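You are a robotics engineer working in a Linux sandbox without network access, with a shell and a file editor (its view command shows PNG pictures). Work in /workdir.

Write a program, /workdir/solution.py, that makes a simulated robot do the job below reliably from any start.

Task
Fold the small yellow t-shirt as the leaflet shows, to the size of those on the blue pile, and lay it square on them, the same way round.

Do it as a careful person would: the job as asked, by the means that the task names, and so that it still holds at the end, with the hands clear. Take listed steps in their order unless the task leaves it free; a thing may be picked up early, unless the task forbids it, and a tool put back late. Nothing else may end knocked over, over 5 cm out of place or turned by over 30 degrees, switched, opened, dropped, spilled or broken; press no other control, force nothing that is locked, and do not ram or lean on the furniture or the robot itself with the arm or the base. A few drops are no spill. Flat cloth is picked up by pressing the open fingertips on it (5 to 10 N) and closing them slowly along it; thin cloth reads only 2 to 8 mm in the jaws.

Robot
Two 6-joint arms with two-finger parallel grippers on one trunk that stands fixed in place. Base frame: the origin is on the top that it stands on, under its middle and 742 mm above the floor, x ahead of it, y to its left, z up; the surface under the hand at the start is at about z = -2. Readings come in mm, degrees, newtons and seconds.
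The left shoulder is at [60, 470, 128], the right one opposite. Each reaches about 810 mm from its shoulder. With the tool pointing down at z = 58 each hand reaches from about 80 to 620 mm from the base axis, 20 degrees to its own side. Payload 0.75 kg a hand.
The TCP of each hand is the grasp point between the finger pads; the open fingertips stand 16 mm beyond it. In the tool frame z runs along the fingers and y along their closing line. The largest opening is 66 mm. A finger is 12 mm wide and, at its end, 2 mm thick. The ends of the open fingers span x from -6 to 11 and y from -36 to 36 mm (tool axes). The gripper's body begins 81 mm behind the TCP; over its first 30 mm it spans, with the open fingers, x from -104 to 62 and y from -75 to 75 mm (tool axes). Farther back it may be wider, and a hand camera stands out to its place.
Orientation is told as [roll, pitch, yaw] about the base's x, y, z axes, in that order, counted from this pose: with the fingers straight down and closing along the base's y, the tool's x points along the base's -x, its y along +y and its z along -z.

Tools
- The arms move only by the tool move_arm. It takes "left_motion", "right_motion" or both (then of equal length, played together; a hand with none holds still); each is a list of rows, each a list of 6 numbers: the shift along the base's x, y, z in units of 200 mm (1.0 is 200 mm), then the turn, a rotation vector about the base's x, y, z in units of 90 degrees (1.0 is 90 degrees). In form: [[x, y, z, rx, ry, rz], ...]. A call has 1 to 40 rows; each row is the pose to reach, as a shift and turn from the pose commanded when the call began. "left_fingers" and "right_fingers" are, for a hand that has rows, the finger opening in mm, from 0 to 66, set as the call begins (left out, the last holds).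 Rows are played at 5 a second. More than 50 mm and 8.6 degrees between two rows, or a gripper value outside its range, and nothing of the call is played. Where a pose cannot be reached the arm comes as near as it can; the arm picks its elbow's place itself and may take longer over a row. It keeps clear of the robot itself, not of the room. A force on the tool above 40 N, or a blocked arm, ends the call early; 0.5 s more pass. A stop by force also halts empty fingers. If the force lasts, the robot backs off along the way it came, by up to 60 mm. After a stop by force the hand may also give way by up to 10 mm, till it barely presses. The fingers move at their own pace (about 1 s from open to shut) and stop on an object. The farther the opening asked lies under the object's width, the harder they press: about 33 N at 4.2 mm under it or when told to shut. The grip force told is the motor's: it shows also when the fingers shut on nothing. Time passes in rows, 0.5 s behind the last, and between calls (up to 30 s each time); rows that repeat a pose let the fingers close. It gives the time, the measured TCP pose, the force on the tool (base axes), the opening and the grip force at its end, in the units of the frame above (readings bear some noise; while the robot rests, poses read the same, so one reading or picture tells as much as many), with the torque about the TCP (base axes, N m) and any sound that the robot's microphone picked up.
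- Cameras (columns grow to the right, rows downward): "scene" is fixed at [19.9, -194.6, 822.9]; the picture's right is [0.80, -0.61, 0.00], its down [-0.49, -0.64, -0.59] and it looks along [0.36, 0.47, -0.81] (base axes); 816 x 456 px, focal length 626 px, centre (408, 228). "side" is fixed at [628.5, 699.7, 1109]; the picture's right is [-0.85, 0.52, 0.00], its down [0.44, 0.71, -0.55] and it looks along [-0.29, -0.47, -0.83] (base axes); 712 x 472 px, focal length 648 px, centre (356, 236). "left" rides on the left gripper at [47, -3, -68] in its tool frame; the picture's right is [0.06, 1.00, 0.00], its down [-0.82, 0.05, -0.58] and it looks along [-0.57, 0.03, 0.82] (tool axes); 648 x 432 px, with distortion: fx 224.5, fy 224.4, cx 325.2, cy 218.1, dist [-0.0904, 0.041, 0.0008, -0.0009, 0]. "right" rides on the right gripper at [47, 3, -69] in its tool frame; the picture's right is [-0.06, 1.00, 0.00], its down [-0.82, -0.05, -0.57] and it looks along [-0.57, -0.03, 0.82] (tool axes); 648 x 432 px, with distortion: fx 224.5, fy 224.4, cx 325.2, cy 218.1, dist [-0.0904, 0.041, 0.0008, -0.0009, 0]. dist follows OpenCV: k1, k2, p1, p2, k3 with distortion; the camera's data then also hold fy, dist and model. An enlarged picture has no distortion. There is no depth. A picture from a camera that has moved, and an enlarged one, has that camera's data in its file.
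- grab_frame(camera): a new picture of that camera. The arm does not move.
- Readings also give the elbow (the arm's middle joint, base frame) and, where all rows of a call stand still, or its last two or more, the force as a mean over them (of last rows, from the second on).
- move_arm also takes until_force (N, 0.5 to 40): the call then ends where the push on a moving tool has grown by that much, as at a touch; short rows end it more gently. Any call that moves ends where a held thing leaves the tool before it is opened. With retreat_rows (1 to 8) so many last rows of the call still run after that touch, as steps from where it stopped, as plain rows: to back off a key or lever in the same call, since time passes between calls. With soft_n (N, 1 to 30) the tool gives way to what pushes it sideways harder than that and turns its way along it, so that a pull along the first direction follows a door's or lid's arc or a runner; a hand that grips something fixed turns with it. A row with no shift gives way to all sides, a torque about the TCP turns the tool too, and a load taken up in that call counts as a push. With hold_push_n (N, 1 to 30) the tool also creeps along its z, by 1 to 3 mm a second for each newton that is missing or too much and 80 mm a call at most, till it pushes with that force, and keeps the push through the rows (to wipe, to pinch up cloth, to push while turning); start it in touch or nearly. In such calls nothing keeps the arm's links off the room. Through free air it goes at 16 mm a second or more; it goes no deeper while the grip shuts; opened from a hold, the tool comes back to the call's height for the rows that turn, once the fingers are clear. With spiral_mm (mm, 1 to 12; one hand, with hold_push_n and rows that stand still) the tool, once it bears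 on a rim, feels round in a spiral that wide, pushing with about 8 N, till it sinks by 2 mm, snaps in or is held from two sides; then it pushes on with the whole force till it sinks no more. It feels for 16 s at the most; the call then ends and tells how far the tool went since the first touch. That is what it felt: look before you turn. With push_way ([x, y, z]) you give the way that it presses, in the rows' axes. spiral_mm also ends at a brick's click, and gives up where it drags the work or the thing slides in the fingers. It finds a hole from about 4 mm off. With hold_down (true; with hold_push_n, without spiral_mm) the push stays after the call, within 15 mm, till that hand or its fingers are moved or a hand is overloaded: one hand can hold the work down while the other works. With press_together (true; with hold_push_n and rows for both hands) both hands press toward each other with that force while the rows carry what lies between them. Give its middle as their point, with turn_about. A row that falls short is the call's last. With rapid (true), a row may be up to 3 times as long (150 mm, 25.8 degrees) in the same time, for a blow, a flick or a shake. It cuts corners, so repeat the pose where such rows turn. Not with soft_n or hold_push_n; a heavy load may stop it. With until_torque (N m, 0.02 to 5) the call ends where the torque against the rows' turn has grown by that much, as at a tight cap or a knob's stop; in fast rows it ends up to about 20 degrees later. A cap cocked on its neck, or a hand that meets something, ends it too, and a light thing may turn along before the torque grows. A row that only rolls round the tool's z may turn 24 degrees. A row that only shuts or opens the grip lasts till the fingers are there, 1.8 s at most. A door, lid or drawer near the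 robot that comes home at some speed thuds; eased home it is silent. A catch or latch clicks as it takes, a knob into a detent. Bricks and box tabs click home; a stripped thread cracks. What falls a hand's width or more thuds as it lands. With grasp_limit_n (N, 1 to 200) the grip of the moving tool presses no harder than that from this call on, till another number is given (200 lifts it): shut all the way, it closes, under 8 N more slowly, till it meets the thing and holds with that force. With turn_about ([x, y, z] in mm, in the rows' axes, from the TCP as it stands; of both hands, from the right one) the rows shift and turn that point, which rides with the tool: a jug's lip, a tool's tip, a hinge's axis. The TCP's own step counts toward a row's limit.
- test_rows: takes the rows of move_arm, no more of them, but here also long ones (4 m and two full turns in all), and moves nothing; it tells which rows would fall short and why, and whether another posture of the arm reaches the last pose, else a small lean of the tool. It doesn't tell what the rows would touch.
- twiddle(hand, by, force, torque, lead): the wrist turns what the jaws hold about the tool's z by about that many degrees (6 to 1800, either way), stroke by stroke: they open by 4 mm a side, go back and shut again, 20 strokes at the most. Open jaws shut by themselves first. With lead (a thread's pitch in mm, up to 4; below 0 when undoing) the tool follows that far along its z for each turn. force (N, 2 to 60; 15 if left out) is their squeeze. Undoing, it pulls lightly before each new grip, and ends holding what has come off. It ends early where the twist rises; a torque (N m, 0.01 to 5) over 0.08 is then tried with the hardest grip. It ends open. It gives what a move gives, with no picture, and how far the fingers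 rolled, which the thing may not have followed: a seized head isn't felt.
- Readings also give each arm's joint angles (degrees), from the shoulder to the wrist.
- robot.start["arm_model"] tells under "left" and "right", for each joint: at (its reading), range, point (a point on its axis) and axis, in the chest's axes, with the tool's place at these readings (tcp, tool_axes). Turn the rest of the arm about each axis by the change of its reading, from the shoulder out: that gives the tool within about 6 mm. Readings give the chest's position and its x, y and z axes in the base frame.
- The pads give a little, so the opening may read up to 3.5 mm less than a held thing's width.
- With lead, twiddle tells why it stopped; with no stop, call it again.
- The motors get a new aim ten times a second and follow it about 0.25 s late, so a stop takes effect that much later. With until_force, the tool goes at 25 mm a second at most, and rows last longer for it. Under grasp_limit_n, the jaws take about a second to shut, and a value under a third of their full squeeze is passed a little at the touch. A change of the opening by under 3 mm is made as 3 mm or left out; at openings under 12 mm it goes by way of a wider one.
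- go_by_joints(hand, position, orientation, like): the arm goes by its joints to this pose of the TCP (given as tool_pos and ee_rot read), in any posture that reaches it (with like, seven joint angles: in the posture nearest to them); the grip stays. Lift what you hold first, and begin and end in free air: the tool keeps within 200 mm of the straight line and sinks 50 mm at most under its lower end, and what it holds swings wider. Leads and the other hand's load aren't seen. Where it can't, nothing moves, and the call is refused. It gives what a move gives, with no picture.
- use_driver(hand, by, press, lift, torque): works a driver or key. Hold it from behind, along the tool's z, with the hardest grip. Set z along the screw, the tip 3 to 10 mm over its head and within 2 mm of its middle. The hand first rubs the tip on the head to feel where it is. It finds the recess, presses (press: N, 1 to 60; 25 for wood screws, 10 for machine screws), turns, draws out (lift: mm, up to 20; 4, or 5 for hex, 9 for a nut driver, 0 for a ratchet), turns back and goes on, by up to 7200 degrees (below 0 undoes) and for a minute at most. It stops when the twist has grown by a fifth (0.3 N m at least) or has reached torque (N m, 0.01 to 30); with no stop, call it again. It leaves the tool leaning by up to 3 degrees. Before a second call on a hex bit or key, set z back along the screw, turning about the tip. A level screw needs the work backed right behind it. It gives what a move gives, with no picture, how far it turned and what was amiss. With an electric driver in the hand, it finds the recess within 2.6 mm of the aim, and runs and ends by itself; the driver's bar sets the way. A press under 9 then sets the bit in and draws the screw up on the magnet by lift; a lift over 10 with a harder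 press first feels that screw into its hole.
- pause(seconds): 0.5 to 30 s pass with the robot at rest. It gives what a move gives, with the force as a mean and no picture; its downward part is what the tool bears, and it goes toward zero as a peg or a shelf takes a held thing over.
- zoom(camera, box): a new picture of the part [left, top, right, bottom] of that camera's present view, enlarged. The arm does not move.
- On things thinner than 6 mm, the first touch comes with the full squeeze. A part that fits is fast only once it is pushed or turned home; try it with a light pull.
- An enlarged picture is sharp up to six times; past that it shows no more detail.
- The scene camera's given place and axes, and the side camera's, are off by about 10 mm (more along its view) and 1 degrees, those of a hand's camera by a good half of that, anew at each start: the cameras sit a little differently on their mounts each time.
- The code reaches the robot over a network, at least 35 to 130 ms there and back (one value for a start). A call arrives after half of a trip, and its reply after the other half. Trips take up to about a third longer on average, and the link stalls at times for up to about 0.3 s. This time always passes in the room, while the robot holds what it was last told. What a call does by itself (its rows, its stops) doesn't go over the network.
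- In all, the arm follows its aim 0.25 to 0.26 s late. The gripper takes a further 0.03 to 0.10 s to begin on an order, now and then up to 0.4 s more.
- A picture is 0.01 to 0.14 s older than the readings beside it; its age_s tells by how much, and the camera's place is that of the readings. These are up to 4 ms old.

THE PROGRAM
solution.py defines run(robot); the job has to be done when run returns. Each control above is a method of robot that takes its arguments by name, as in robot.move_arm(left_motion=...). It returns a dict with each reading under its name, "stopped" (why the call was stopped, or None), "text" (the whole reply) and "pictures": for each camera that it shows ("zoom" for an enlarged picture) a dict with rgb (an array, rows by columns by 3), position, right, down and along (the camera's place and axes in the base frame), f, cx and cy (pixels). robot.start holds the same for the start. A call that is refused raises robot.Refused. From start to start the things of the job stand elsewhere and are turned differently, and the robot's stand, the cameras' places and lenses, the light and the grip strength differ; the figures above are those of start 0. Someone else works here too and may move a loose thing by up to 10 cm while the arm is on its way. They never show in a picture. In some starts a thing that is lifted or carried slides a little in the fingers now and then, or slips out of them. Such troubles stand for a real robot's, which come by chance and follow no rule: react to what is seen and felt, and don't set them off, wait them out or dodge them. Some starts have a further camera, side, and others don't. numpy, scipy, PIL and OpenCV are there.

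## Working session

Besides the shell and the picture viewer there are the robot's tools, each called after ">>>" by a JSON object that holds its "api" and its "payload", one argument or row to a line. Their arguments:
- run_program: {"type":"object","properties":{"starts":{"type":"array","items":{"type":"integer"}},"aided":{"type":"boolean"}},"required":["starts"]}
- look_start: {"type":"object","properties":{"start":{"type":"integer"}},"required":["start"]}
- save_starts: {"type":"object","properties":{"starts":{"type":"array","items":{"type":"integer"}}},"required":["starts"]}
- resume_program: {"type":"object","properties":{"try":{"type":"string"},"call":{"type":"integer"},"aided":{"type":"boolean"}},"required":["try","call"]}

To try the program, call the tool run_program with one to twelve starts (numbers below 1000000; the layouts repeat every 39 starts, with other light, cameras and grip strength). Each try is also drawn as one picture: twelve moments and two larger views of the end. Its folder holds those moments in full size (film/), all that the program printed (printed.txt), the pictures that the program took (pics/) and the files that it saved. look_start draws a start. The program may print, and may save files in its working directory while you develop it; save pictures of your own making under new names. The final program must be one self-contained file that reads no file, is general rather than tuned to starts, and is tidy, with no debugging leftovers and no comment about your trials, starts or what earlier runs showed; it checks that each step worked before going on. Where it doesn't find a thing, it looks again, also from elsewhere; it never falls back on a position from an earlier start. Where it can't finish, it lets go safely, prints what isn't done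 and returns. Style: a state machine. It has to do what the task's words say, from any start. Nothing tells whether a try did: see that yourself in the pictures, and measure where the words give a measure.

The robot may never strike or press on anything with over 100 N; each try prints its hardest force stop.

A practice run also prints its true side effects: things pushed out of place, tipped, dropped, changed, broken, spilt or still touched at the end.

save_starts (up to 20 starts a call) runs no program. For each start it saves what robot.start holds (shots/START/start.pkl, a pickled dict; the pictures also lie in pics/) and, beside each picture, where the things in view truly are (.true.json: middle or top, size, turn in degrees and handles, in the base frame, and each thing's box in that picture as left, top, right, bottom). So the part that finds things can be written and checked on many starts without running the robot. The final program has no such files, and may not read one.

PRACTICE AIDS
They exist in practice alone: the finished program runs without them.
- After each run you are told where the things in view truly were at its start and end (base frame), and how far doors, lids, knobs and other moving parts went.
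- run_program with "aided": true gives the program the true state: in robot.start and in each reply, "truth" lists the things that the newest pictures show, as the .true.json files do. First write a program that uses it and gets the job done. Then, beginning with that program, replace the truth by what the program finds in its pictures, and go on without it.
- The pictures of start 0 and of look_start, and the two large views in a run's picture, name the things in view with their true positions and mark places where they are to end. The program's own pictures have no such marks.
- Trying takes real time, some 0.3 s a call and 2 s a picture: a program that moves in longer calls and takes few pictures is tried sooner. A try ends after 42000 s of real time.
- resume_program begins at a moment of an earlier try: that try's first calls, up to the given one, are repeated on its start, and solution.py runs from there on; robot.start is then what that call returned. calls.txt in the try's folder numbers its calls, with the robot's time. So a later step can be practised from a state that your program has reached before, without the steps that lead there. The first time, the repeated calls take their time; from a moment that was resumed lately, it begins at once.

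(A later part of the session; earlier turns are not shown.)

```bash
cd /workdir && cat src/10_head.py src/20_kin.py src/45_plan.py
```

```text
"""Folds the yellow t-shirt as the leaflet shows and lays it on the blue pile.

Lengths are in mm and in the base frame, angles in radians unless a name says otherwise.
A pose is a pair (point between the fingertips, tool axes as columns).
"""
import itertools
from collections import namedtuple

import cv2
import numpy as np
from scipy import ndimage
from scipy.optimize import least_squares
from scipy.spatial.transform import Rotation
from scipy.stats import theilslopes

HANDS = ("left", "right")
OTHER = {"left": "right", "right": "left"}
SIDE = {"left": 1.0, "right": -1.0}
UP = np.array([0.0, 0.0, 1.0])
DEG = np.pi / 180


# ---------------------------------------------------------------- small geometry

def norm(v):
    return np.linalg.norm(v, axis=-1)


def unit(v):
    v = np.asarray(v, float)
    return v / (norm(v)[..., None] + 1e-12)


def heading(angle):
    return np.array([np.cos(angle), np.sin(angle)])


def bearing(v):
    return np.arctan2(v[1], v[0])


def normal(v):
    return np.array([-v[1], v[0]])


def wrap(angle):
    return (angle + np.pi) % (2 * np.pi) - np.pi


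def at_height(xy, z):
    xy = np.asarray(xy, float)[..., :2]
    return np.concatenate([xy, np.broadcast_to(z, xy.shape[:-1])[..., None]], -1)


def turn(vector):
    return Rotation.from_rotvec(vector).as_matrix()


def turn_between(first, second):
    return Rotation.from_matrix(second @ np.swapaxes(first, -1, -2)).as_rotvec()


# ---------------------------------------------------------------- the arms' geometry

SHOULDER = {hand: np.array([60.0, 470.0 * SIDE[hand], 128.0]) for hand in HANDS}
UPPER_ARM, FOREARM, WRIST_TO_TIP, TCP_TO_TIP = 305.9, 300.0, 216.0, 16.0
JOINT_LOW = np.array([-170, -88, 25, -165, 8, -168]) * DEG
JOINT_HIGH = np.array([170, 79, 162, 165, 123, 168]) * DEG
FINGERS_DOWN = np.diag([-1.0, 1.0, -1.0])
OPEN = 66.0


def spin(axis, angle):
    """Turns (one or many) about the x, y or z axis, given as 0, 1 or 2."""
    one, two = (axis + 1) % 3, (axis + 2) % 3
    matrix = np.zeros(np.shape(angle) + (3, 3))
    matrix[..., axis, axis] = 1
    matrix[..., one, one] = matrix[..., two, two] = np.cos(angle)
    matrix[..., two, one], matrix[..., one, two] = np.sin(angle), -np.sin(angle)
    return matrix


def tool_axes(yaw, lean=0.0, toward=0.0):
    """Fingers down at this yaw, then leaned so that they point toward that bearing."""
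    return spin(2, toward) @ spin(1, -lean) @ spin(2, yaw - toward) @ FINGERS_DOWN


def links(hand, q):
    """Elbow, wrist and tool axes for the joints q: swivel, shoulder, elbow, roll, pitch, roll."""
    q = np.moveaxis(q, -1, 0)
    upper = spin(2, q[0]) @ spin(1, q[1])
    fore = upper @ spin(1, q[2])
    elbow = SHOULDER[hand] + UPPER_ARM * upper[..., 2]
    return elbow, elbow + FOREARM * fore[..., 2], fore @ spin(2, q[3]) @ spin(1, q[4]) @ spin(2, q[5])


def forward(hand, q):
    _, wrist, axes = links(hand, q)
    return wrist + WRIST_TO_TIP * axes[..., 2], axes


def inverse(hand, point, axes):
    """Joint angles (elbow up) for one pose or many; out of reach the elbow comes out just past its limit."""
    w = point - WRIST_TO_TIP * axes[..., 2] - SHOULDER[hand]
    swivel = np.arctan2(w[..., 1], w[..., 0])
    bend = (norm(w) ** 2 - UPPER_ARM ** 2 - FOREARM ** 2) / (2 * UPPER_ARM * FOREARM)
    elbow = np.arccos(np.clip(bend, -1, np.cos(JOINT_LOW[2] - 0.06)))
    shoulder = (np.arctan2(norm(w[..., :2]), w[..., 2])
                - np.arctan2(FOREARM * np.sin(elbow), UPPER_ARM + FOREARM * np.cos(elbow)))
    m = spin(1, -shoulder - elbow) @ spin(2, -swivel) @ axes
    return np.stack([swivel, shoulder, elbow, np.arctan2(m[..., 1, 2], m[..., 0, 2]),
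                     np.arccos(np.clip(m[..., 2, 2], -1, 1)),
                     np.arctan2(m[..., 2, 1], -m[..., 2, 0])], -1)


def azimuth(hand, point):
    return bearing(np.asarray(point)[:2] - SHOULDER[hand][:2])


def read_pose(reply, hand):
    axes = Rotation.from_euler("xyz", reply[hand + "_ee_rot"], degrees=True).as_matrix() @ FINGERS_DOWN
    return np.array(reply[hand + "_tool_pos"]) + TCP_TO_TIP * axes[:, 2], axes



# Balls that cover the gripper: x, y, z from the fingertips' middle, share of the opening in y, radius.
GRIPPER = np.array([[2, 3, -10, 0.5, 9], [2, -3, -10, -0.5, 9], [0, 7, -42, 0.5, 16],
                    [0, -7, -42, -0.5, 16], [0, 10, -80, 0.5, 24], [0, -10, -80, -0.5, 24],
                    [0, 52, -110, 0, 30], [0, -52, -110, 0, 30], [47, 0, -92, 0, 22],
                    [-82, 10, -125, 0, 33], [-82, -10, -125, 0, 33], [-40, 0, -150, 0, 26],
                    [0, 0, -150, 0, 42], [0, 0, -216, 0, 42]])
ALONG_LINK = np.array([0.0, 0.2, 0.4, 0.6, 0.8])[:, None]
RADII = np.r_[GRIPPER[:, 4], [40] * 9]


def body(hand, q, opening):
    """Middles of the balls that cover the gripper, the forearm and the upper arm."""
    elbow, wrist, axes = links(hand, q)
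    elbow, wrist = elbow[..., None, :], wrist[..., None, :]
    local = GRIPPER[:, :3] + np.outer(GRIPPER[:, 3], [0, opening, 0]) + WRIST_TO_TIP * UP
    return np.concatenate([wrist + local @ np.swapaxes(axes, -1, -2), elbow + ALONG_LINK * (wrist - elbow),
                           elbow + ALONG_LINK[1:] * (SHOULDER[hand] - elbow)], -2)


def gap_between(balls, others):
    """The least distance between two arms' balls (one set or many)."""
    squares = ((balls ** 2).sum(-1)[..., None] + (others ** 2).sum(-1)[..., None, :]
               - 2 * balls @ np.swapaxes(others, -1, -2))
    return (np.sqrt(np.maximum(squares, 0)) - RADII[:, None] - RADII).min((-2, -1))


# ---------------------------------------------------------------- planning the hands' ways

class Trouble(Exception):
    """A step did not go as planned."""


class NoWay(Trouble):
    """The arms cannot do this without leaving their reach or touching something."""


Box = namedtuple("Box", "middle axes half")
ROBOT_PARTS = [Box(np.array([0, 0, 40.0]), spin(2, angle), (48, 22, 50))
               for angle in np.arange(4) * np.pi / 4]
ROBOT_PARTS += [Box(np.array([-307, 0, 403.0]), spin(1, -0.29), (232, 36, 400))]
ROBOT_PARTS += [Box(np.array([0, 472 * side, 0]), np.eye(3), (160, 110, 18)) for side in (1, -1)]
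ROBOT_PARTS += [Box(np.array([0, 472 * side, 0]), np.eye(3), (135, 88, 160)) for side in (1, -1)]

# A stop on a hand's way: the fingertips' place, the yaw wanted there (up to half turns), how much
# that yaw matters, whether both fingertips have to touch, the lean wanted (a level vector), and the
# slope of what they touch (a level vector, uphill).
Stop = namedtuple("Stop", "point yaw strict level lean slope", defaults=(1.0, False, (0.0, 0.0), (0.0, 0.0)))

# The tool's attitudes to choose from: its turn from the yaw wanted, its cant about the jaws' closing
# line, and its pitch about the ridge of cloth between them.
TURNS, CANTS, PITCHES = DEG * np.array(list(itertools.product(
    range(0, 360, 15), (-80, -66, -54, -44, -36, -28, -20, -10, 0, 10, 20, 28, 36, 44, 54, 66, 80),
    (-75, -51, -34, -17, 0, 17, 34, 51, 75)))).T
ATTITUDES = spin(2, TURNS) @ spin(0, PITCHES) @ spin(1, -CANTS) @ FINGERS_DOWN


def box_distance(box, points):
    outside = abs((points - box.middle) @ box.axes) - box.half
    return norm(np.maximum(outside, 0)) + np.minimum(outside.max(-1), 0)


def joint_room(q):
    """How far the joints are from their limits, and the elbow from sticking out over the robot's side."""
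    elbow_in = 0.2 + np.sin(q[..., 1]) * abs(np.sin(q[..., 0]))
    return np.minimum(np.minimum(q - JOINT_LOW, JOINT_HIGH - q).min(-1), elbow_in)


def crowding(gap):
    return np.maximum(0, 1 - gap / 22) ** 2 + 50 * (gap < 2)


def leaning_in(stop, other):
    """Hands that work close together point toward each other, to keep their bodies apart."""
    toward = (other.point - stop.point)[:2]
    return stop._replace(lean=stop.lean + 0.35 * unit(toward) * (norm(toward) < 190))


class Planner:
    """Chooses the tools' axes along the fingertips' ways, clear of the room and of each other."""

    def __init__(self):
        self.table, self.things = 0.0, {}

    def clearance(self, hand, balls):
        balls, radii = balls[..., :-4, :], RADII[:-4]
        soft = balls[..., 2] - self.table + 8
        hard = np.full(soft.shape, np.inf)
        low, high = balls.reshape(-1, 3).min(0), balls.reshape(-1, 3).max(0)
        for name, box in [*enumerate(ROBOT_PARTS), *self.things.items()]:
            if box_distance(box, (low + high) / 2) > norm(high - low) / 2 + 70:
                continue
            if name == "pile":
                soft = np.minimum(soft, box_distance(box, balls))
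            else:
                hard = np.minimum(hard, box_distance(box, balls))
        soft[..., :2] += 25
        return (np.minimum(soft, hard) - radii).min(-1)

    def choices(self, hand, stop, opening, most=220):
        """The joints, balls, costs and twists of the best postures at a stop."""
        axes = turn(at_height(-normal(stop.slope), 0.0)) @ spin(2, stop.yaw) @ ATTITUDES
        q = inverse(hand, stop.point, axes)
        room = joint_room(q)
        if stop.level:
            above = inverse(hand, stop.point + 50 * UP, axes)
            usable = (PITCHES == 0) & (abs(CANTS) < 45 * DEG) & (abs(above - q).max(-1) < 0.8)
            room = np.where(usable, np.minimum(room, joint_room(above)), -1)
        ridge = heading(stop.yaw + TURNS)
        cost = (stop.strict * (wrap(2 * TURNS) / 2) ** 2 + 0.6 * (CANTS - stop.lean @ ridge) ** 2
                + 0.6 * max(1, stop.strict) * (PITCHES - stop.lean @ normal(ridge)) ** 2
                + np.maximum(0, 1 - room / 0.12) ** 2 + 0.03 * q[:, 3] ** 2)
        best = np.flatnonzero(room > 0)
        best = best[np.argsort(cost[best])[:4 * most]]
        if len(best) == 0:
            raise NoWay("out of the %s hand's reach" % hand)
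        balls = body(hand, q[best], opening)
        cost = cost[best] + crowding(self.clearance(hand, balls))
        kept = np.argsort(cost)[:most]
        twist = 0.6 * stop.strict * CANTS + 12 * (np.cos(TURNS + 0.01) < 0)
        return q[best[kept]], balls[kept], cost[kept], twist[best[kept]]

    @staticmethod
    def cheapest(choices, others, start):
        """The cost, joints and balls of the smoothest cheap chain through the choices."""
        total, before, trail = np.zeros(1), None if start is None else start[None], []
        for k, (q, balls, cost, twist) in enumerate(choices):
            if others is not None:
                cost = cost + crowding(gap_between(balls, others[k]))
            change = total[None] + (0 if before is None else ((q[:, None] - before) ** 2).sum(-1) ** 1.5)
            if k:
                change = change + abs(twist[:, None] - choices[k - 1][3])
            trail.append(np.broadcast_to(change.argmin(1), len(q)))
            total, before = cost + change.min(1), q
        picks = [total.argmin()]
        for back in trail[:0:-1]:
            picks.insert(0, back[picks[0]])
        return total.min(), *(np.array([c[part][k] for c, k in zip(choices, picks)]) for part in (0, 1))

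    def plan(self, ways, starts, standing, opening=40.0):
        """Joint paths through the stops of one or both hands, and their cost for each stop.

        starts holds the joints of hands that go on from where they are; standing those of a hand at rest.
        """
        if len(ways) == 2:
            ways = {hand: [leaning_in(*pair) for pair in zip(way, ways[OTHER[hand]])] for hand, way in ways.items()}
        choices = {hand: [self.choices(hand, stop, opening) for stop in way] for hand, way in ways.items()}
        best = (np.inf, None)
        for first in ways:
            second, count = OTHER[first], len(ways[first])
            others = [body(second, standing[second], OPEN)] * count if second in standing else None
            paths, costs = {}, {}
            for hand in [first, second, first] if second in ways else [first]:
                costs[hand], paths[hand], others = self.cheapest(choices[hand], others, starts.get(hand))
            best = min(best, (sum(costs.values()), paths), key=lambda found: found[0])
        if best[0] > 50 + count or count > 1 and self.gaps(
                {**{hand: np.array([q] * count) for hand, q in standing.items()}, **best[1]}, opening, 0).min() < -9:
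            raise NoWay("no room for the hands")
        return best[1], best[0] / count

    def gaps(self, paths, opening, sag):
        """The least gaps along the paths: between the arms, and between each arm and the room."""
        balls = {hand: body(hand, np.linspace(path[:-1], path[1:], 10), opening) for hand, path in paths.items()}
        return np.array([gap_between(*balls.values()).min()]
                        + [self.clearance(hand, balls[hand] - sag * UP).min() for hand in HANDS])

    def free_way(self, start, end):
        """Joint paths for both hands from start to end on which they touch nothing."""
        def gaps(paths):
            return self.gaps(paths, OPEN, 25)

        def raised(q):
            return np.r_[q[0], max(q[1] - 0.35, -1.0), q[2:]]

        def drawn_in(q):
            return np.r_[q[0], -0.6, 1.7, q[3:]]

        def swung_ahead(q):
            return raised(np.r_[0.6 * q[0], q[1:]])

        def detours(a, b):
            if a is b:
                return [[a] * 4]
            return [np.linspace(a, b, 4), [a, raised(a), raised(b), b], [a, a, a, b], [a, b, b, b],
                    [a, drawn_in(a), drawn_in(b), b], [a, swung_ahead(a), swung_ahead(b), b]]

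        wanted = np.minimum(14, np.minimum(*(gaps({hand: np.array([q[hand]] * 2) for hand in HANDS})
                                             for q in (start, end))) - 3)
        options = sorted(itertools.product(*(enumerate(detours(start[hand], end[hand])) for hand in HANDS)),
                         key=lambda pair: pair[0][0] + pair[1][0])
        chance = np.random.default_rng(0)
        for scatter, pair in itertools.product(np.linspace(0, 0.4, 12), options):
            paths = {hand: np.array(path) for hand, (_, path) in zip(HANDS, pair)}
            for hand, path in paths.items():
                if scatter and start[hand] is not end[hand]:
                    via = path[1:3] + chance.normal(0, scatter, (2, 6))
                    path[1:3] = np.where(joint_room(via)[:, None] > 0, via, path[1:3])
            if (gaps(paths) >= wanted).all():
                return paths
        raise NoWay("no free way")
```

```bash
cd /workdir && cat src/30_view.py src/40_calib.py src/50_arms.py
```

```text
# ---------------------------------------------------------------- pictures

class Grid:
    """A map of the table seen from above: rows run along x, columns along y."""

    def __init__(self, low, high, cell):
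        self.low, self.cell = np.array(low, float), cell
        self.xy = np.stack(np.meshgrid(*(np.arange(a, b, cell) for a, b in zip(low, high)),
                                       indexing="ij"), -1)
        self.shape = self.xy.shape[:2]

    def pixel(self, xy):
        return ((np.asarray(xy)[..., :2] - self.low) / self.cell)[..., ::-1]

    def place(self, pixel):
        return self.low + self.cell * np.asarray(pixel)[..., ::-1]

    def sample(self, image, xy):
        index = np.moveaxis(np.atleast_2d(self.pixel(xy))[..., ::-1], -1, 0)
        values = ndimage.map_coordinates(image, index, order=1, mode="nearest", output=float)
        return values.reshape(np.shape(xy)[:-1])

    def fill(self, polygon):
        image = np.zeros(self.shape, np.uint8)
        cv2.fillPoly(image, [np.int32(np.round(self.pixel(polygon) * 16))], 1, shift=4)
        return image > 0


def disc(radius):
    return cv2.getStructuringElement(cv2.MORPH_ELLIPSE, (2 * radius + 1,) * 2)


def grown(mask, radius):
    change = cv2.dilate if radius > 0 else cv2.erode
    return change(mask.astype(np.uint8), disc(abs(radius))) > 0


def largest_part(mask):
    labels, count = ndimage.label(mask)
    if count == 0:
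        return mask
    return labels == 1 + np.argmax(np.bincount(labels.ravel())[1:])


class View:
    """A hand camera's picture with the camera's place."""

    def __init__(self, hand, picture, reply):
        self.hand, self.rgb = hand, np.ascontiguousarray(picture["rgb"])
        self.matrix = np.array([[picture["f"], 0, picture["cx"]],
                                [0, picture.get("fy", picture["f"]), picture["cy"]], [0, 0, 1.0]])
        self.dist = np.array(picture.get("dist", np.zeros(5)), float)
        self.position = np.array(picture["position"], float)
        self.axes = np.column_stack([picture[name] for name in ("right", "down", "along")])
        point, axes = read_pose(reply, hand)
        self.joints = inverse(hand, point, axes)
        self.mount = (axes.T @ (self.position - point), axes.T @ self.axes)
        self.clear, self.white = np.ones(self.rgb.shape[:2], bool), np.full(3, 200.0)

    def correct(self, errors):
        """Moves the camera to its true place, given the joints' offsets and the mount's errors."""
        point, axes = forward(self.hand, self.joints + errors[:6])
        self.position = point + axes @ (self.mount[0] + errors[9:])
        self.axes = axes @ turn(errors[6:9]) @ self.mount[1]

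    def project(self, points):
        local = (points - self.position) @ self.axes
        depth = np.maximum(local[..., 2], 1e-3)
        x, y = np.clip(local[..., 0] / depth, -9, 9), np.clip(local[..., 1] / depth, -9, 9)
        k1, k2, p1, p2, k3 = self.dist
        r = x * x + y * y
        gain = 1 + r * (k1 + r * (k2 + r * k3))
        bent = np.stack([x * gain + 2 * p1 * x * y + p2 * (r + 2 * x * x),
                         y * gain + 2 * p2 * x * y + p1 * (r + 2 * y * y)], -1)
        return np.clip(bent * np.diag(self.matrix)[:2] + self.matrix[:2, 2] - 0.5, -9999, 9999)

    def local_rays(self, pixels):
        pixels = np.float64(pixels).reshape(-1, 1, 2) + 0.5
        flat = cv2.undistortPointsIter(pixels, self.matrix, self.dist, None, None, (3, 30, 1e-9))
        return unit(at_height(flat.reshape(-1, 2), 1.0))

    def on_level(self, pixels, z):
        rays = self.local_rays(pixels) @ self.axes.T
        return (self.position + rays * ((z - self.position[2]) / rays[:, 2])[:, None])[:, :2]

    def laid_on(self, points, *images):
        """The images of this view, laid on a grid of points."""
        pixels = np.float32(self.project(points))
        return [cv2.remap(np.float32(image) if image.dtype == bool else image, pixels, None,
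                          cv2.INTER_LINEAR) for image in images]

    def colours_at(self, points):
        """The colours on a grid of points as shares of the table's white, and where they are seen."""
        image, clear = self.laid_on(points, np.float32((self.rgb + 4.0) / (self.white + 4)), self.clear)
        return image, clear > 0.99

    def colours(self, grid, z):
        return self.colours_at(at_height(grid.xy, z))


def table_white(views):
    pixels = np.concatenate([view.rgb[:170:3, ::3].reshape(-1, 3) for view in views])
    return np.median(pixels[pixels.min(1) >= np.percentile(pixels.min(1), 60)], 0)


def mosaic(views, grid, z):
    """The views joined on the level z, each place taken from those that see it most steeply."""
    total, weights = 0.0, 1e-9
    for view in views:
        image, seen = view.colours(grid, z)
        steepness = unit(at_height(grid.xy, z) - view.position)[..., 2]
        weight = np.minimum(cv2.distanceTransform(np.uint8(seen), cv2.DIST_L2, 3) / 12, 1) * steepness ** 12
        total, weights = total + image * weight[..., None], weights + weight
    return np.float32(total / weights[..., None])


def is_yellow(image):
    red, green, blue = np.moveaxis(cv2.GaussianBlur(image, (0, 0), 0.8), -1, 0)
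    return (blue < 0.66 * np.minimum(red, 1.15 * green)) & (red > 0.12)


def is_blue(image):
    red, green, blue = np.moveaxis(cv2.GaussianBlur(image, (0, 0), 0.8), -1, 0)
    return (blue > 1.35 * red) & (blue > red + 0.12) & (blue > green)


# ---------------------------------------------------------------- calibration

ERROR_SPREAD = np.r_[np.array([1.5, 0.7, 0.8, 4, 2, 3, 0.5, 0.5, 0.5]) * DEG, 5, 5, 8]
FINGER_CORNERS = np.array([[7.5, -33.0, 0.0], [7.5, 33.0, 0.0]])


def finger_mask(views):
    """The fingers are what stays dark in all pictures of one hand."""
    bright = np.sort([view.rgb.max(2) for view in views], 0)[-2]
    dark = bright < 0.58 * np.median(bright[:150])
    dark[:120] = False
    return grown(grown(dark, -1), 1)


def finger_corners(mask, view):
    """Pixels of the fingertips' near inner corners."""
    point, axes = view.mount
    middle = -point @ axes
    split = view.matrix[0, 2] + view.matrix[0, 0] * middle[0] / middle[2]
    corners = []
    for sign in (-1, 1):
        score = np.where(sign * (columns - split) > 0, rows + 0.6 * sign * columns, np.inf)
        best = score < score.min() + 0.7
        corners.append([columns[best].mean() - 0.8 * sign, rows[best].mean() - 0.8])
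    return np.array(corners)


def features(view):
    """Keypoints' rays and descriptors, from the plain picture and from its view from above."""
    sift = cv2.SIFT_create(1200, contrastThreshold=0.008)
    grid = Grid((-150, -500), (520, 500), 1.5)
    grey = cv2.cvtColor(view.rgb, cv2.COLOR_RGB2GRAY)
    clear = grown(view.clear, -8)
    flat, flat_clear = view.laid_on(at_height(grid.xy, 25.0), grey, clear)
    found = []
    for image, mask in ((grey, clear), (flat, grown(flat_clear > 0.99, -4))):
        points, descriptors = sift.detectAndCompute(image, mask.astype(np.uint8))
        if len(points) < 2:
            found.append(None)
            continue
        pixels = np.array([point.pt for point in points]) - 0.25
        if image is flat:
            pixels = view.project(at_height(grid.place(pixels), 25.0))
        found.append((view.local_rays(pixels), descriptors))
    return found


def match_views(views):
    """Arrays (first view, second view, ray in the first, ray in the second) of like keypoints."""
    found = [features(view) for view in views]
    matcher, matches = cv2.BFMatcher(), []
    for i, j in itertools.combinations(range(len(views)), 2):
        if norm(views[i].position - views[j].position) < 40:
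            continue
        for one, two in zip(found[i], found[j]):
            if one is None or two is None:
                continue
            pairs = [(a.queryIdx, a.trainIdx) for a, b in matcher.knnMatch(one[1], two[1], 2)
                     if a.distance < 0.72 * b.distance]
            if len(pairs) < 5:
                continue
            first, second = np.transpose(pairs)
            a, b = one[0][first], two[0][second]
            miss, _, depth = meet(views[i].position, a @ views[i].axes.T,
                                  views[j].position, b @ views[j].axes.T)
            good = np.flatnonzero((abs(miss) < 0.15) & (depth > 80) & (depth < 2500))
            matches += [(i, j, a[k], b[k]) for k in good[::1 + len(good) // 40]]
    return [np.array(column) for column in zip(*matches)]


def meet(origin_a, a, origin_b, b):
    """For pairs of rays: the angle by which they miss, where they meet, and how far off that is."""
    across, base = np.cross(a, b), origin_b - origin_a
    off_a, off_b = np.cross(base, a), np.cross(base, b)
    size = (across ** 2).sum(-1) + 1e-9
    far_a, far_b = (off_b * across).sum(-1) / size, (off_a * across).sum(-1) / size
    miss = (base * across).sum(-1) / np.sqrt((off_a ** 2 + off_b ** 2).sum(-1))
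    point = (origin_a + far_a[:, None] * a + origin_b + far_b[:, None] * b) / 2
    return miss, point, np.minimum(far_a, far_b)


def points_in_space(views):
    """The points that views with true camera places agree on."""
    matches = match_views(views)
    if not matches:
        return np.zeros((0, 3))
    first, second, ray_a, ray_b = matches
    position, axes = np.array([view.position for view in views]), np.array([view.axes for view in views])
    a, b = np.einsum("nij,nj->ni", axes[first], ray_a), np.einsum("nij,nj->ni", axes[second], ray_b)
    miss, points, _ = meet(position[first], a, position[second], b)
    return points[(abs(miss) < 0.012) & (norm(a - b) > 0.15)]


def calibrate(views, fingers):
    """Finds the joints' offsets and the cameras' mounts that make all pictures agree.

    Returns the errors for each hand, and the points in space that the pictures agree on.
    """
    matches = match_views(views)
    if not matches:
        return None, np.zeros((0, 3))
    first, second, ray_a, ray_b = matches
    own = {hand: [k for k, view in enumerate(views) if view.hand == hand] for hand in HANDS}
    joints = np.array([view.joints for view in views])
    mount_point, mount_axes = (np.array([view.mount[k] for view in views]) for k in (0, 1))
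    sample = {hand: views[own[hand][-1]] for hand in HANDS}
    tip_rays = {hand: view.local_rays(finger_corners(fingers[hand], view))
                for hand, view in sample.items()}

    def evaluate(x):
        position, axes, tips = np.zeros((len(views), 3)), np.zeros((len(views), 3, 3)), []
        for hand, errors in zip(HANDS, x.reshape(2, -1) * ERROR_SPREAD):
            k, twist = own[hand], turn(errors[6:9])
            point, tool = forward(hand, joints[k] + errors[:6])
            position[k] = point + np.einsum("nij,nj->ni", tool, mount_point[k] + errors[9:])
            axes[k] = tool @ twist @ mount_axes[k]
            seen = unit(FINGER_CORNERS - sample[hand].mount[0] - errors[9:])
            tips.append(seen @ twist @ sample[hand].mount[1] - tip_rays[hand])
        a, b = np.einsum("nij,nj->ni", axes[first], ray_a), np.einsum("nij,nj->ni", axes[second], ray_b)
        miss, points, _ = meet(position[first], a, position[second], b)
        return miss, np.ravel(tips), points, norm(a - b)

    def residuals(x, scale):
        miss, tips = evaluate(x)[:2]
        return np.r_[0.5 * np.sign(miss) * np.sqrt(np.log1p((miss / scale) ** 2)), tips / 0.003, x]

    x = np.zeros(2 * len(ERROR_SPREAD))
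    for scale in (0.04, 0.012, 0.005, 0.0025):
        x = least_squares(residuals, x, args=(scale,), max_nfev=20).x
    miss, _, points, spread = evaluate(x)
    errors = dict(zip(HANDS, x.reshape(2, -1) * ERROR_SPREAD))
    return errors, points[(abs(miss) < 0.003) & (spread > 0.15)]


# ---------------------------------------------------------------- moving the arms

def in_rows(paths, step, swing):
    """Poses along the hands' joint paths of equal length, no farther apart than step and swing."""
    rows = {hand: [] for hand in paths}
    for k in range(1, max(map(len, paths.values()))):
        for count in itertools.count(2):
            parts = {hand: forward(hand, np.linspace(path[k - 1], path[k], count))
                     for hand, path in paths.items()}
            if all(norm(np.diff(points, axis=0)).max() <= step
                   and norm(turn_between(axes[:-1], axes[1:])).max() <= swing
                   for points, axes in parts.values()):
                break
        for hand, (points, axes) in parts.items():
            rows[hand] += zip(points[1:], axes[1:])
    return rows


class Arms:
    """Moves the hands to true poses, allowing for the offsets of the joints' readings."""

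    def __init__(self, robot):
        self.robot, self.reply = robot, robot.start
        self.errors = {hand: np.zeros(len(ERROR_SPREAD)) for hand in HANDS}
        self.command = {hand: read_pose(self.reply, hand) for hand in HANDS}
        self.doubt = dict.fromkeys(HANDS, 0.2)

    def joints(self, hand):
        return inverse(hand, *self.command[hand]) + self.errors[hand][:6]

    def aim(self, hand):
        return forward(hand, self.joints(hand))

    def pose(self, hand):
        return forward(hand, inverse(hand, *read_pose(self.reply, hand)) + self.errors[hand][:6])

    def force(self, hand):
        return np.array(self.reply[hand + "_ft_force"])

    def opening(self, hand):
        return self.reply[hand + "_gripper_width"]

    def play(self, paths, fingers=None, step=45.0, **options):
        """Plays a joint path for each hand named; returns None, or why it ended early."""
        rapid = step > 48
        paths = {hand: np.array([self.joints(hand), *path]) - self.errors[hand][:6]
                 for hand, path in paths.items()}
        rows = in_rows(paths, step, (20 if rapid else 8.3) * DEG)
        if rapid:
            options["rapid"] = True
        for hand in rows:
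            width = fingers.get(hand) if isinstance(fingers, dict) else fingers
            if width is not None:
                options[hand + "_fingers"] = float(width)
        for begin in range(0, max(map(len, rows.values())), 40):
            for hand, path in rows.items():
                point, axes = self.command[hand]
                options[hand + "_motion"] = [
                    np.r_[(p - point - TCP_TO_TIP * (a - axes)[:, 2]) / 200,
                          turn_between(axes, a) / (90 * DEG)].tolist()
                    for p, a in path[begin:begin + 40]]
            self.reply = self.robot.move_arm(**options)
            fault, short = self.reply["stopped"], "out of reach" in self.reply["text"]
            for hand, path in rows.items():
                wanted, reached = path[:begin + 40][-1], read_pose(self.reply, hand)
                astray = norm(reached[0] - wanted[0]) > (30 if short else 50)
                self.command[hand] = wanted
                if short or astray or self.reply["stopped"]:
                    self.command[hand], self.doubt[hand] = reached, 2.0
                if astray:
                    fault = fault or "the %s hand did not get there" % hand
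            if fault:
                return fault
        return None

    def pressed(self, hand, depth):
        """After the hand has crept to a force: its command lies about this far beyond where it stands."""
        point, axes = self.command[hand]
        beyond = (point - read_pose(self.reply, hand)[0]) @ axes[:, 2]
        self.command[hand] = point + (depth - beyond) * axes[:, 2], axes
        self.doubt[hand] += 0.8

    def hangs_free(self, hand):
        """In free air the hand stands about where its command is, which tells how far that has crept."""
        point, axes = self.command[hand]
        self.doubt[hand] = share = self.doubt[hand] / (1 + self.doubt[hand])
        self.command[hand] = point + share * (read_pose(self.reply, hand)[0] - point), axes

    def view(self, hand):
        view = View(hand, self.robot.grab_frame(camera=hand)["pictures"][hand], self.reply)
        view.correct(self.errors[hand])
        return view
```

```bash
cd /workdir && cat src/60_cloth.py src/65_room.py src/70_hands.py
```

```text
# ---------------------------------------------------------------- the shirt's shape

# The flat shirt in its own frame: u runs from the hem to the collar, v across from the middle.
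HALF_HEM, SHIRT_LENGTH = 155.0, 425.0
HALF_BODY = np.array([(0, HALF_HEM), (375, HALF_HEM), (SHIRT_LENGTH, 50)])
HALF_STRIP = np.array([(0, 90), (408, 90), (SHIRT_LENGTH, 50)])
SLEEVE = np.array([(245, HALF_HEM), (243, 205), (318, 252), (375, HALF_HEM)])


class Frame:
    """A place and a direction on the table."""

    def __init__(self, origin, angle):
        self.origin, self.angle = np.array(origin, float), angle
        self.along, self.across = heading(angle), normal(heading(angle))

    def place(self, local):
        return self.origin + np.asarray(local, float) @ [self.along, self.across]

    def local(self, xy):
        return (np.asarray(xy)[..., :2] - self.origin) @ np.transpose([self.along, self.across])


def along_polyline(corners, step):
    corners = np.asarray(corners, float)
    return np.concatenate([np.linspace(a, b, 1 + int(norm(a - b) / step), endpoint=False)
                           for a, b in zip(corners, corners[1:])])


class Outline:
    """What a thing covers of the table."""

    def __init__(self, grid, mask):
        self.grid, self.mask = grid, mask
        self.points = grid.xy[mask]
        self.area = len(self.points) * grid.cell ** 2
        inside, outside = (cv2.distanceTransform(np.uint8(part), cv2.DIST_L2, 5) for part in (mask, ~mask))
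        self.field = cv2.GaussianBlur(inside - outside - (mask - 0.5), (0, 0), 1) * grid.cell
        contour = max(cv2.findContours(np.uint8(mask), cv2.RETR_EXTERNAL, cv2.CHAIN_APPROX_NONE)[0], key=len)
        self.rim = grid.place(contour[:, 0])
        self.bends = grid.place(cv2.approxPolyDP(contour, 7 / grid.cell, True)[:, 0])

    def core(self):
        return np.average(self.points, 0, self.field[self.mask] ** 4)

    def depth(self, xy):
        """How far inside the outline these places lie."""
        return self.grid.sample(self.field, xy)

    def inward(self, tip, reach=40):
        """The way into the cloth from a place on its rim, and the share of the cloth around that place."""
        near = self.points[norm(self.points - tip) < reach]
        return unit(near.mean(0) - tip), len(near) * self.grid.cell ** 2 / (np.pi * reach ** 2)

    def farthest(self, way, around, reach):
        near = self.rim[norm(self.rim - around) < max(reach, norm(self.rim - around).min() + 5)]
        return near[np.argmax(near @ way)]

    def inside(self, near, inset):
        """The place this far inside the rim, where the rim is nearest."""
        edge = self.rim[norm(self.rim - near).argmin()]
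        return edge + inset * self.inward(edge, 20)[0]

    def tips(self):
        """The outline's corners, each with the share of cloth around it."""
        shares = [self.inward(bend)[1] for bend in self.bends]
        return [(bend, share) for bend, share in zip(self.bends, shares) if share < 0.43]

    def fit(self, frame, rim, stiffness=10.0):
        """Moves the frame so that these points of its own, a little sheared or widened, lie on the rim.

        Gives the frame and the points' depths.
        """
        def misfit(x):
            bent = rim + np.outer(rim[:, 1], x[3:]) / HALF_HEM
            return np.r_[self.depth(Frame(frame.origin + x[:2], frame.angle + x[2] / 200).place(bent)),
                         np.tile(x[3:], 20) * stiffness / 10]
        x = least_squares(misfit, np.zeros(5), loss="cauchy", f_scale=3, max_nfev=30).x
        return Frame(frame.origin + x[:2], frame.angle + x[2] / 200), misfit(x)[:len(rim)]


def find_hem(cloth):
    """The frame of the straight end that looks most like the hem, and how well it does (0 to 1)."""
    sides = [along_polyline([(5, side * HALF_HEM), (125, side * HALF_HEM)], 10) for side in (1, -1)]
    end = along_polyline([(0, 5 - HALF_HEM), (0, HALF_HEM)], 10)
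    best = (None, 0.0)
    for (a, _), (b, _) in itertools.permutations(cloth.tips(), 2):
        frame = Frame((a + b) / 2, bearing(normal(b - a)))
        if not 250 < norm(a - b) < 345 or cloth.depth(frame.place((80, 0))) < 30:
            continue
        frame, depths = cloth.fit(frame, np.concatenate([*sides, end]), 1.0)
        parts = np.split(np.exp(-(depths / 10) ** 2), [len(sides[0]), 2 * len(sides[0])])
        u, v = frame.local(cloth.rim).T
        beyond = np.maximum(-u, abs(v) - HALF_HEM)[u < 125].max(initial=0)
        likeness = np.prod([part.mean() for part in parts]) ** (1 / 3) * np.exp(-(beyond / 55) ** 4)
        best = max(best, (frame, likeness), key=lambda found: found[1])
    return best


# A folded thing: the frame at the middle of its square end, its size, and how far its outline is off square.
Block = namedtuple("Block", "frame length width bulge dent")


def fit_block(outline, angle):
    """Measures a folded shirt whose collar points about that way."""
    frame = Frame(outline.points.mean(0), angle)
    for _ in range(4):
        u, v = frame.local(outline.rim).T
        band = (u > u.min() + 25) & (u < u.max() - 45) & (abs(v) > 40)
        sides = [band & (v * sign > 0) for sign in (1, -1)]
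        if min(side.sum() for side in sides) < 10:
            raise Trouble("it has no straight sides")
        slope = np.mean([theilslopes(v[side][::3], u[side][::3])[0] for side in sides])
        frame = Frame(frame.origin, frame.angle + slope)
    left, right = (np.median(v[side]) for side in sides)
    foot = (u < 0) & (v < left - 20) & (v > right + 20)
    if not foot.any():
        raise Trouble("it has no straight end")
    end = np.median(u[foot])
    beyond = np.maximum.reduce([v - left, right - v, end - u])
    return Block(Frame(frame.place((end, (left + right) / 2)), frame.angle), u.max() - end, left - right,
                 beyond.max(), -beyond[band | foot].min())


# ---------------------------------------------------------------- the other things on the table

MAP = Grid((-180, -520), (600, 560), 1.5)
CARD_LEAN, CARD_HALF_WIDTH, CARD_HEIGHT = 28 * DEG, 210.0, 265.0


def middle_of_drawings(views, frame, table):
    """Where along the leaflet's foot its row of yellow drawings has its middle."""
    across, up = np.meshgrid(np.arange(-550, 550, 2.0), np.arange(160, 260, 2.0))
    face = at_height(frame.place(np.stack([up * np.sin(CARD_LEAN), across], -1)), table + up * np.cos(CARD_LEAN))
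    yellow, seen = 0, 0
    for view in views:
        image, clear = view.colours_at(face)
        yellow, seen = yellow + (is_yellow(image) & clear), seen + clear
    drawn = across[0, (yellow > 0.5 * seen + 0.6).sum(0) > 2]
    return (drawn[0] + drawn[-1]) / 2 if len(drawn) and abs(np.ptp(drawn) - 378) < 35 else np.inf


def find_leaflet(views, points, table):
    """The frame at the middle of the leaflet's foot, pointing to its back, from points on its print."""
    height = points[:, 2] - table
    points = points[(height > 12) & (height < CARD_HEIGHT) & (points[:, 0] > 250) & (norm(points) < 900)]
    setback, high = (points[:, 2] - table) * np.tan(CARD_LEAN), points[:, 2] > table + 60
    if high.sum() < 30:
        return None
    votes = []
    for angle in np.arange(-50, 50) * DEG:
        feet = np.sort((points[:, :2] @ heading(angle) - setback)[high])
        counts = np.searchsorted(feet, feet + 12) - np.arange(len(feet))
        votes.append((counts.max(), angle, feet[counts.argmax()] + 6))
    _, angle, foot = max(votes)
    frame = Frame(foot * heading(angle), angle)
    u, v = frame.local(points).T
    middle = middle_of_drawings(views, frame, table) - 10
    on_card = (abs(u - setback) < 10) & (abs(v - middle) < CARD_HALF_WIDTH)
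    if on_card.sum() < 50 or np.ptp(points[on_card, 2]) < 80:
        return None
    slope, shift = np.polyfit(v[on_card], (u - setback)[on_card], 1)
    return Frame(frame.place((shift + slope * middle, middle)), angle - slope)


def leaflet_box(frame, table):
    axes = spin(2, frame.angle) @ spin(1, CARD_LEAN)
    return Box(at_height(frame.origin, table) + axes @ [60, 0, 150], axes, (60, CARD_HALF_WIDTH + 10, 155))


def find_pile(views, z):
    """The pile's top as a block, from views that have the whole of it between them."""
    blue, seen = 0, 0
    for view in views:
        image, clear = view.colours(MAP, z)
        blue, seen = blue + (is_blue(image) & clear), seen + clear
    mask = ndimage.binary_fill_holes(largest_part(grown(grown(grown(blue > 0.7 * seen, 2), -5), 3)))
    if not 25000 < mask.sum() * MAP.cell ** 2 < 70000:
        return None
    outline = Outline(MAP, mask)
    corners = cv2.boxPoints(cv2.minAreaRect(np.float32(outline.rim)))
    frame = Frame(corners.mean(0), bearing(max(np.diff(corners, axis=0), key=norm)))
    u, v = frame.local(outline.points).T
    shade = np.log(mosaic(views, MAP, z)[..., 2] + 0.02)
    lines = abs(cv2.GaussianBlur(shade, (0, 0), 1.5) - cv2.GaussianBlur(shade, (0, 0), 4))[mask]

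    def collar_signs(depth):
        """The collar's end has sloping shoulders, and the collar's seams show near it."""
        return np.log(lines[(depth > 18) & (depth < 60) & (abs(v) < 50)].mean()) - 2 * np.log((depth < 16).sum())

    turned = collar_signs(u - u.min()) > collar_signs(u.max() - u)
    return fit_block(outline, frame.angle + np.pi * turned)


def height_of(block, points):
    """The height of a folded thing's top, from the points in space that lie on it."""
    u, v = block.frame.local(points).T
    on_top = (u > 15) & (u < block.length - 25) & (abs(v) < block.width / 2 - 15) & (abs(points[:, 2] - 50) < 50)
    return np.median(points[on_top, 2]) if on_top.sum() >= 5 else None


def pile_box(pile, table, top):
    return Box(at_height(pile.frame.place((pile.length / 2, 0)), (table + top) / 2), spin(2, pile.frame.angle),
               (pile.length / 2 + 3, pile.width / 2 + 5, (top - table) / 2))


def find_far_edge(views, table):
    """The frame, pointing outward, on the straight line ahead across which the colour changes most."""
    grid = Grid((200, -420), (680, 420), 3.0)
    image = mosaic(views, grid, table)
    bare = ~grown(is_yellow(image) | is_blue(image) | (image.sum(-1) < 0.1), 4)
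    xy, colours, steps = grid.xy[bare], np.log(image[bare] + 0.02), []
    colours += 3 * (colours - colours.mean(1, keepdims=True))
    for angle in np.arange(-25, 26) * DEG:
        strips = np.clip((xy @ heading(angle) - 340) / 3, 0, 90).astype(int)
        means = np.array([np.bincount(strips, channel, 91) for channel in colours.T]) / (np.bincount(strips, None, 91) + 1)
        step = norm((means[:, 5:-1] - means[:, 1:-5]).T)
        steps.append((step.max(), angle, 350 + 3 * step.argmax()))
    _, angle, distance = max(steps)
    return Frame(distance * heading(angle), angle)


# ---------------------------------------------------------------- what the hands can do

def shifted(hand, q, shift):
    """The joints that move the fingertips by this much; at a joint's limit the tool turns a little."""
    point, axes = forward(hand, q)
    exact = inverse(hand, point + shift, axes)
    if ((exact > JOINT_LOW) & (exact < JOINT_HIGH)).all() and abs(exact - q).max() < 1:
        return exact

    def misfit(x):
        reached, turned = forward(hand, x)
        return np.r_[reached - point - shift, 30 * turn_between(axes, turned), 10 * (x - q)]

    return least_squares(misfit, np.clip(q, JOINT_LOW, JOINT_HIGH), bounds=(JOINT_LOW, JOINT_HIGH), max_nfev=15).x


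def parked(hand):
    return inverse(hand, np.array([280, SIDE[hand] * 420, 260.0]), tool_axes(-SIDE[hand] * 0.3))


def looking(hand, target, distance, yaw):
    """Joints with which the hand's camera has the target in the middle of its clear view."""
    for lean in sorted(np.arange(-30, 60, 3) * DEG, key=abs):
        axes = tool_axes(yaw, lean, azimuth(hand, target))
        q = inverse(hand, target - axes @ ([47, 0, -84] + distance * np.array([-0.14, 0, 0.99])), axes)
        if joint_room(q) > 0.08:
            return q
    raise NoWay("the camera cannot be brought there")


def give(hand, point):
    """How far the soft arm has to aim beyond a surface to press on it with about 8 N."""
    return norm(point[:2] - SHOULDER[hand][:2]) / 48


def between(first, last, count):
    return np.linspace(first, last, count + 1)[1:]


class Hands:
    """Travels, looks, pinches cloth, carries it and lets it go."""

    def __init__(self, robot):
        self.arms, self.planner = Arms(robot), Planner()
        self.holding, self.level, self.fingers, self.white = set(), {}, {}, {}

    def joints(self):
        return {hand: self.arms.joints(hand) for hand in HANDS}

    def tips(self, hand):
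        return self.arms.pose(hand)[0]

    def ridge(self, hand):
        """The bearing of the ridge of cloth between the jaws."""
        return bearing(self.arms.aim(hand)[1][:, 1]) - np.pi / 2

    def go(self, paths, fingers=None, **options):
        """Plays joint paths; returns whether they ended at the force asked for."""
        fault = self.arms.play(paths, fingers, **options)
        if fault and ("until_force" not in options or "left the tool" in fault or "reach" in fault):
            raise Trouble(fault)
        for hand in self.holding:
            if self.arms.opening(hand) < 0.5:
                raise Trouble("the %s hand holds nothing" % hand)
        return bool(fault)

    def nudge(self, shifts, fingers=None, **options):
        return self.go({hand: [shifted(hand, self.arms.joints(hand), shift)]
                        for hand, shift in shifts.items()}, fingers, **options)

    def travel(self, ways, fingers=None):
        """Takes empty hands through free air to the first joints of their ways, and on along these."""
        start = self.joints()
        paths = self.planner.free_way(start, {**start, **{hand: way[0] for hand, way in ways.items()}})
        self.go({hand: [*paths[hand][1:], *way[1:]] for hand, way in ways.items()}, fingers, step=90)
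        for hand in ways:
            self.arms.hangs_free(hand)

    def plan_on(self, ways):
        now = self.joints()
        return self.planner.plan(ways, now, {hand: now[hand] for hand in HANDS if hand not in ways})[0]

    def plan_anew(self, ways, opening):
        return self.planner.plan(ways, {}, {hand: parked(hand) for hand in HANDS if hand not in ways}, opening)

    def view(self, hand):
        view = self.arms.view(hand)
        view.clear, view.white = ~grown(self.fingers[hand], 4), self.white[hand]
        return view

    def hover(self, postures, opening):
        """Brings hands above these postures, parks an idle one, and gives what each lags by."""
        ways = {hand: [parked(hand)] * 2 for hand in HANDS if hand not in self.holding}
        ways.update({hand: [shifted(hand, q, height * UP) for height in (80, 35)] for hand, q in postures.items()})
        self.travel(ways, dict.fromkeys(postures, opening))
        return {hand: (forward(hand, q)[0] - self.tips(hand)) * [1, 1, 0] for hand, q in postures.items()}

    def press(self, postures, opening):
        """Sets the open fingertips down at these postures till they press with 5 N or a little more."""
        lag = self.hover(postures, opening)
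        depth = {hand: give(hand, self.tips(hand)) for hand in postures}
        self.go({hand: [shifted(hand, q, lag[hand] + z * UP) for z in (18, 8, 2, -0.6 * depth[hand])]
                 for hand, q in postures.items()})
        for _ in range(16):
            light = [hand for hand in postures if self.arms.force(hand)[2] < 5]
            if not light:
                return
            self.nudge({hand: -(1 + 0.3 * depth[hand]) * UP for hand in light})
        raise Trouble("the fingers feel nothing under them")

    def pinch(self, paths, opening, inward):
        """Pinches up cloth at the beginning of the paths, or farther inward; gives the rest of the paths."""
        empty = list(paths)
        for deeper in (0, 11, 24):
            self.press({hand: shifted(hand, paths[hand][0], at_height(deeper * inward[hand], 0.0))
                        for hand in empty}, opening)
            if self.arms.play({hand: [self.arms.joints(hand)] for hand in empty}, 0, hold_push_n=5):
                self.nudge(dict.fromkeys(empty, 0), 0)
            else:
                for hand in empty:
                    self.arms.pressed(hand, give(hand, self.tips(hand)))
            self.holding |= {hand for hand in empty if self.arms.opening(hand) >= 0.7}
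            empty = [hand for hand in empty if hand not in self.holding]
            if not empty:
                return {hand: path[1:] for hand, path in paths.items()}
            self.nudge(dict.fromkeys(empty, 45 * UP))
        self.nudge(dict.fromkeys(paths, 15 * UP))
        self.let_go(paths)
        raise Trouble("the pinch caught nothing")

    def wipe(self, paths, opening, force, holders=()):
        """Presses the fingertips down and keeps them pressed along the paths; holders stay and press harder."""
        self.press({hand: path[0] for hand, path in paths.items()}, opening)
        for hand in holders:
            self.nudge({hand: -give(hand, self.tips(hand)) * UP})
        beyond = {hand: self.arms.aim(hand)[0] - forward(hand, path[0])[0]
                  for hand, path in paths.items() if hand not in holders}
        self.go({hand: [shifted(hand, q, beyond[hand]) for q in paths[hand][1:]] for hand in beyond},
                step=14, hold_push_n=force)
        for hand in beyond:
            self.arms.pressed(hand, (force + 2) / 7 * give(hand, self.tips(hand)))
        self.nudge(dict.fromkeys(paths, 60 * UP))

    def settle(self, goals):
        """Makes up for what the soft arms have fallen short of these places by."""
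        for _ in range(2):
            misses = {hand: (goal - self.tips(hand)) * [1, 1, 0.5] for hand, goal in goals.items()}
            misses = {hand: miss for hand, miss in misses.items() if norm(miss) > 4}
            if misses:
                self.nudge(misses)

    def let_go(self, hands, opening=30.0):
        self.holding -= set(hands)
        self.nudge(dict.fromkeys(hands, 0), opening)
        self.go({hand: [shifted(hand, self.arms.joints(hand), rise * UP - 6 * self.arms.aim(hand)[1][:, 2])
                        for rise in (15, 60)] for hand in hands})

    def let_uncurl(self, hands, opening, away):
        """Opens with one finger going up and the other away, so that the doubled edge can spring straight."""
        self.holding -= set(hands)
        self.nudge(dict.fromkeys(hands, 0), 16)
        paths = {}
        for hand in hands:
            jaws = self.arms.aim(hand)[1][:, 1]
            part = opening / 2 * at_height(np.sign(jaws[:2] @ away) * jaws, abs(jaws[2]))
            paths[hand] = [shifted(hand, self.arms.joints(hand), share * part + at_height(on * away, rise))
                           for share, on, rise in ((0.5, 0, 2), (1, 0, 4), (1, 3, 6), (1, 20, 22), (1, 25, 55))]
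        self.go(paths, opening)

    def middle(self):
        return (self.tips("left") + self.tips("right"))[:2] / 2

    def gap(self):
        return norm((self.tips("left") - self.tips("right"))[:2])

    def draw_apart(self, postures):
        """Goes toward these postures till the cloth between the hands is taut."""
        for _ in range(3):
            if not self.go({hand: [q] for hand, q in postures.items()}, step=12, until_force=5.5):
                return
            apart = unit(self.tips("left") - self.tips("right"))
            self.nudge({hand: SIDE[hand] * 6 * apart for hand in HANDS})
            if (self.arms.force("right") - self.arms.force("left")) @ apart > 9:
                return
```

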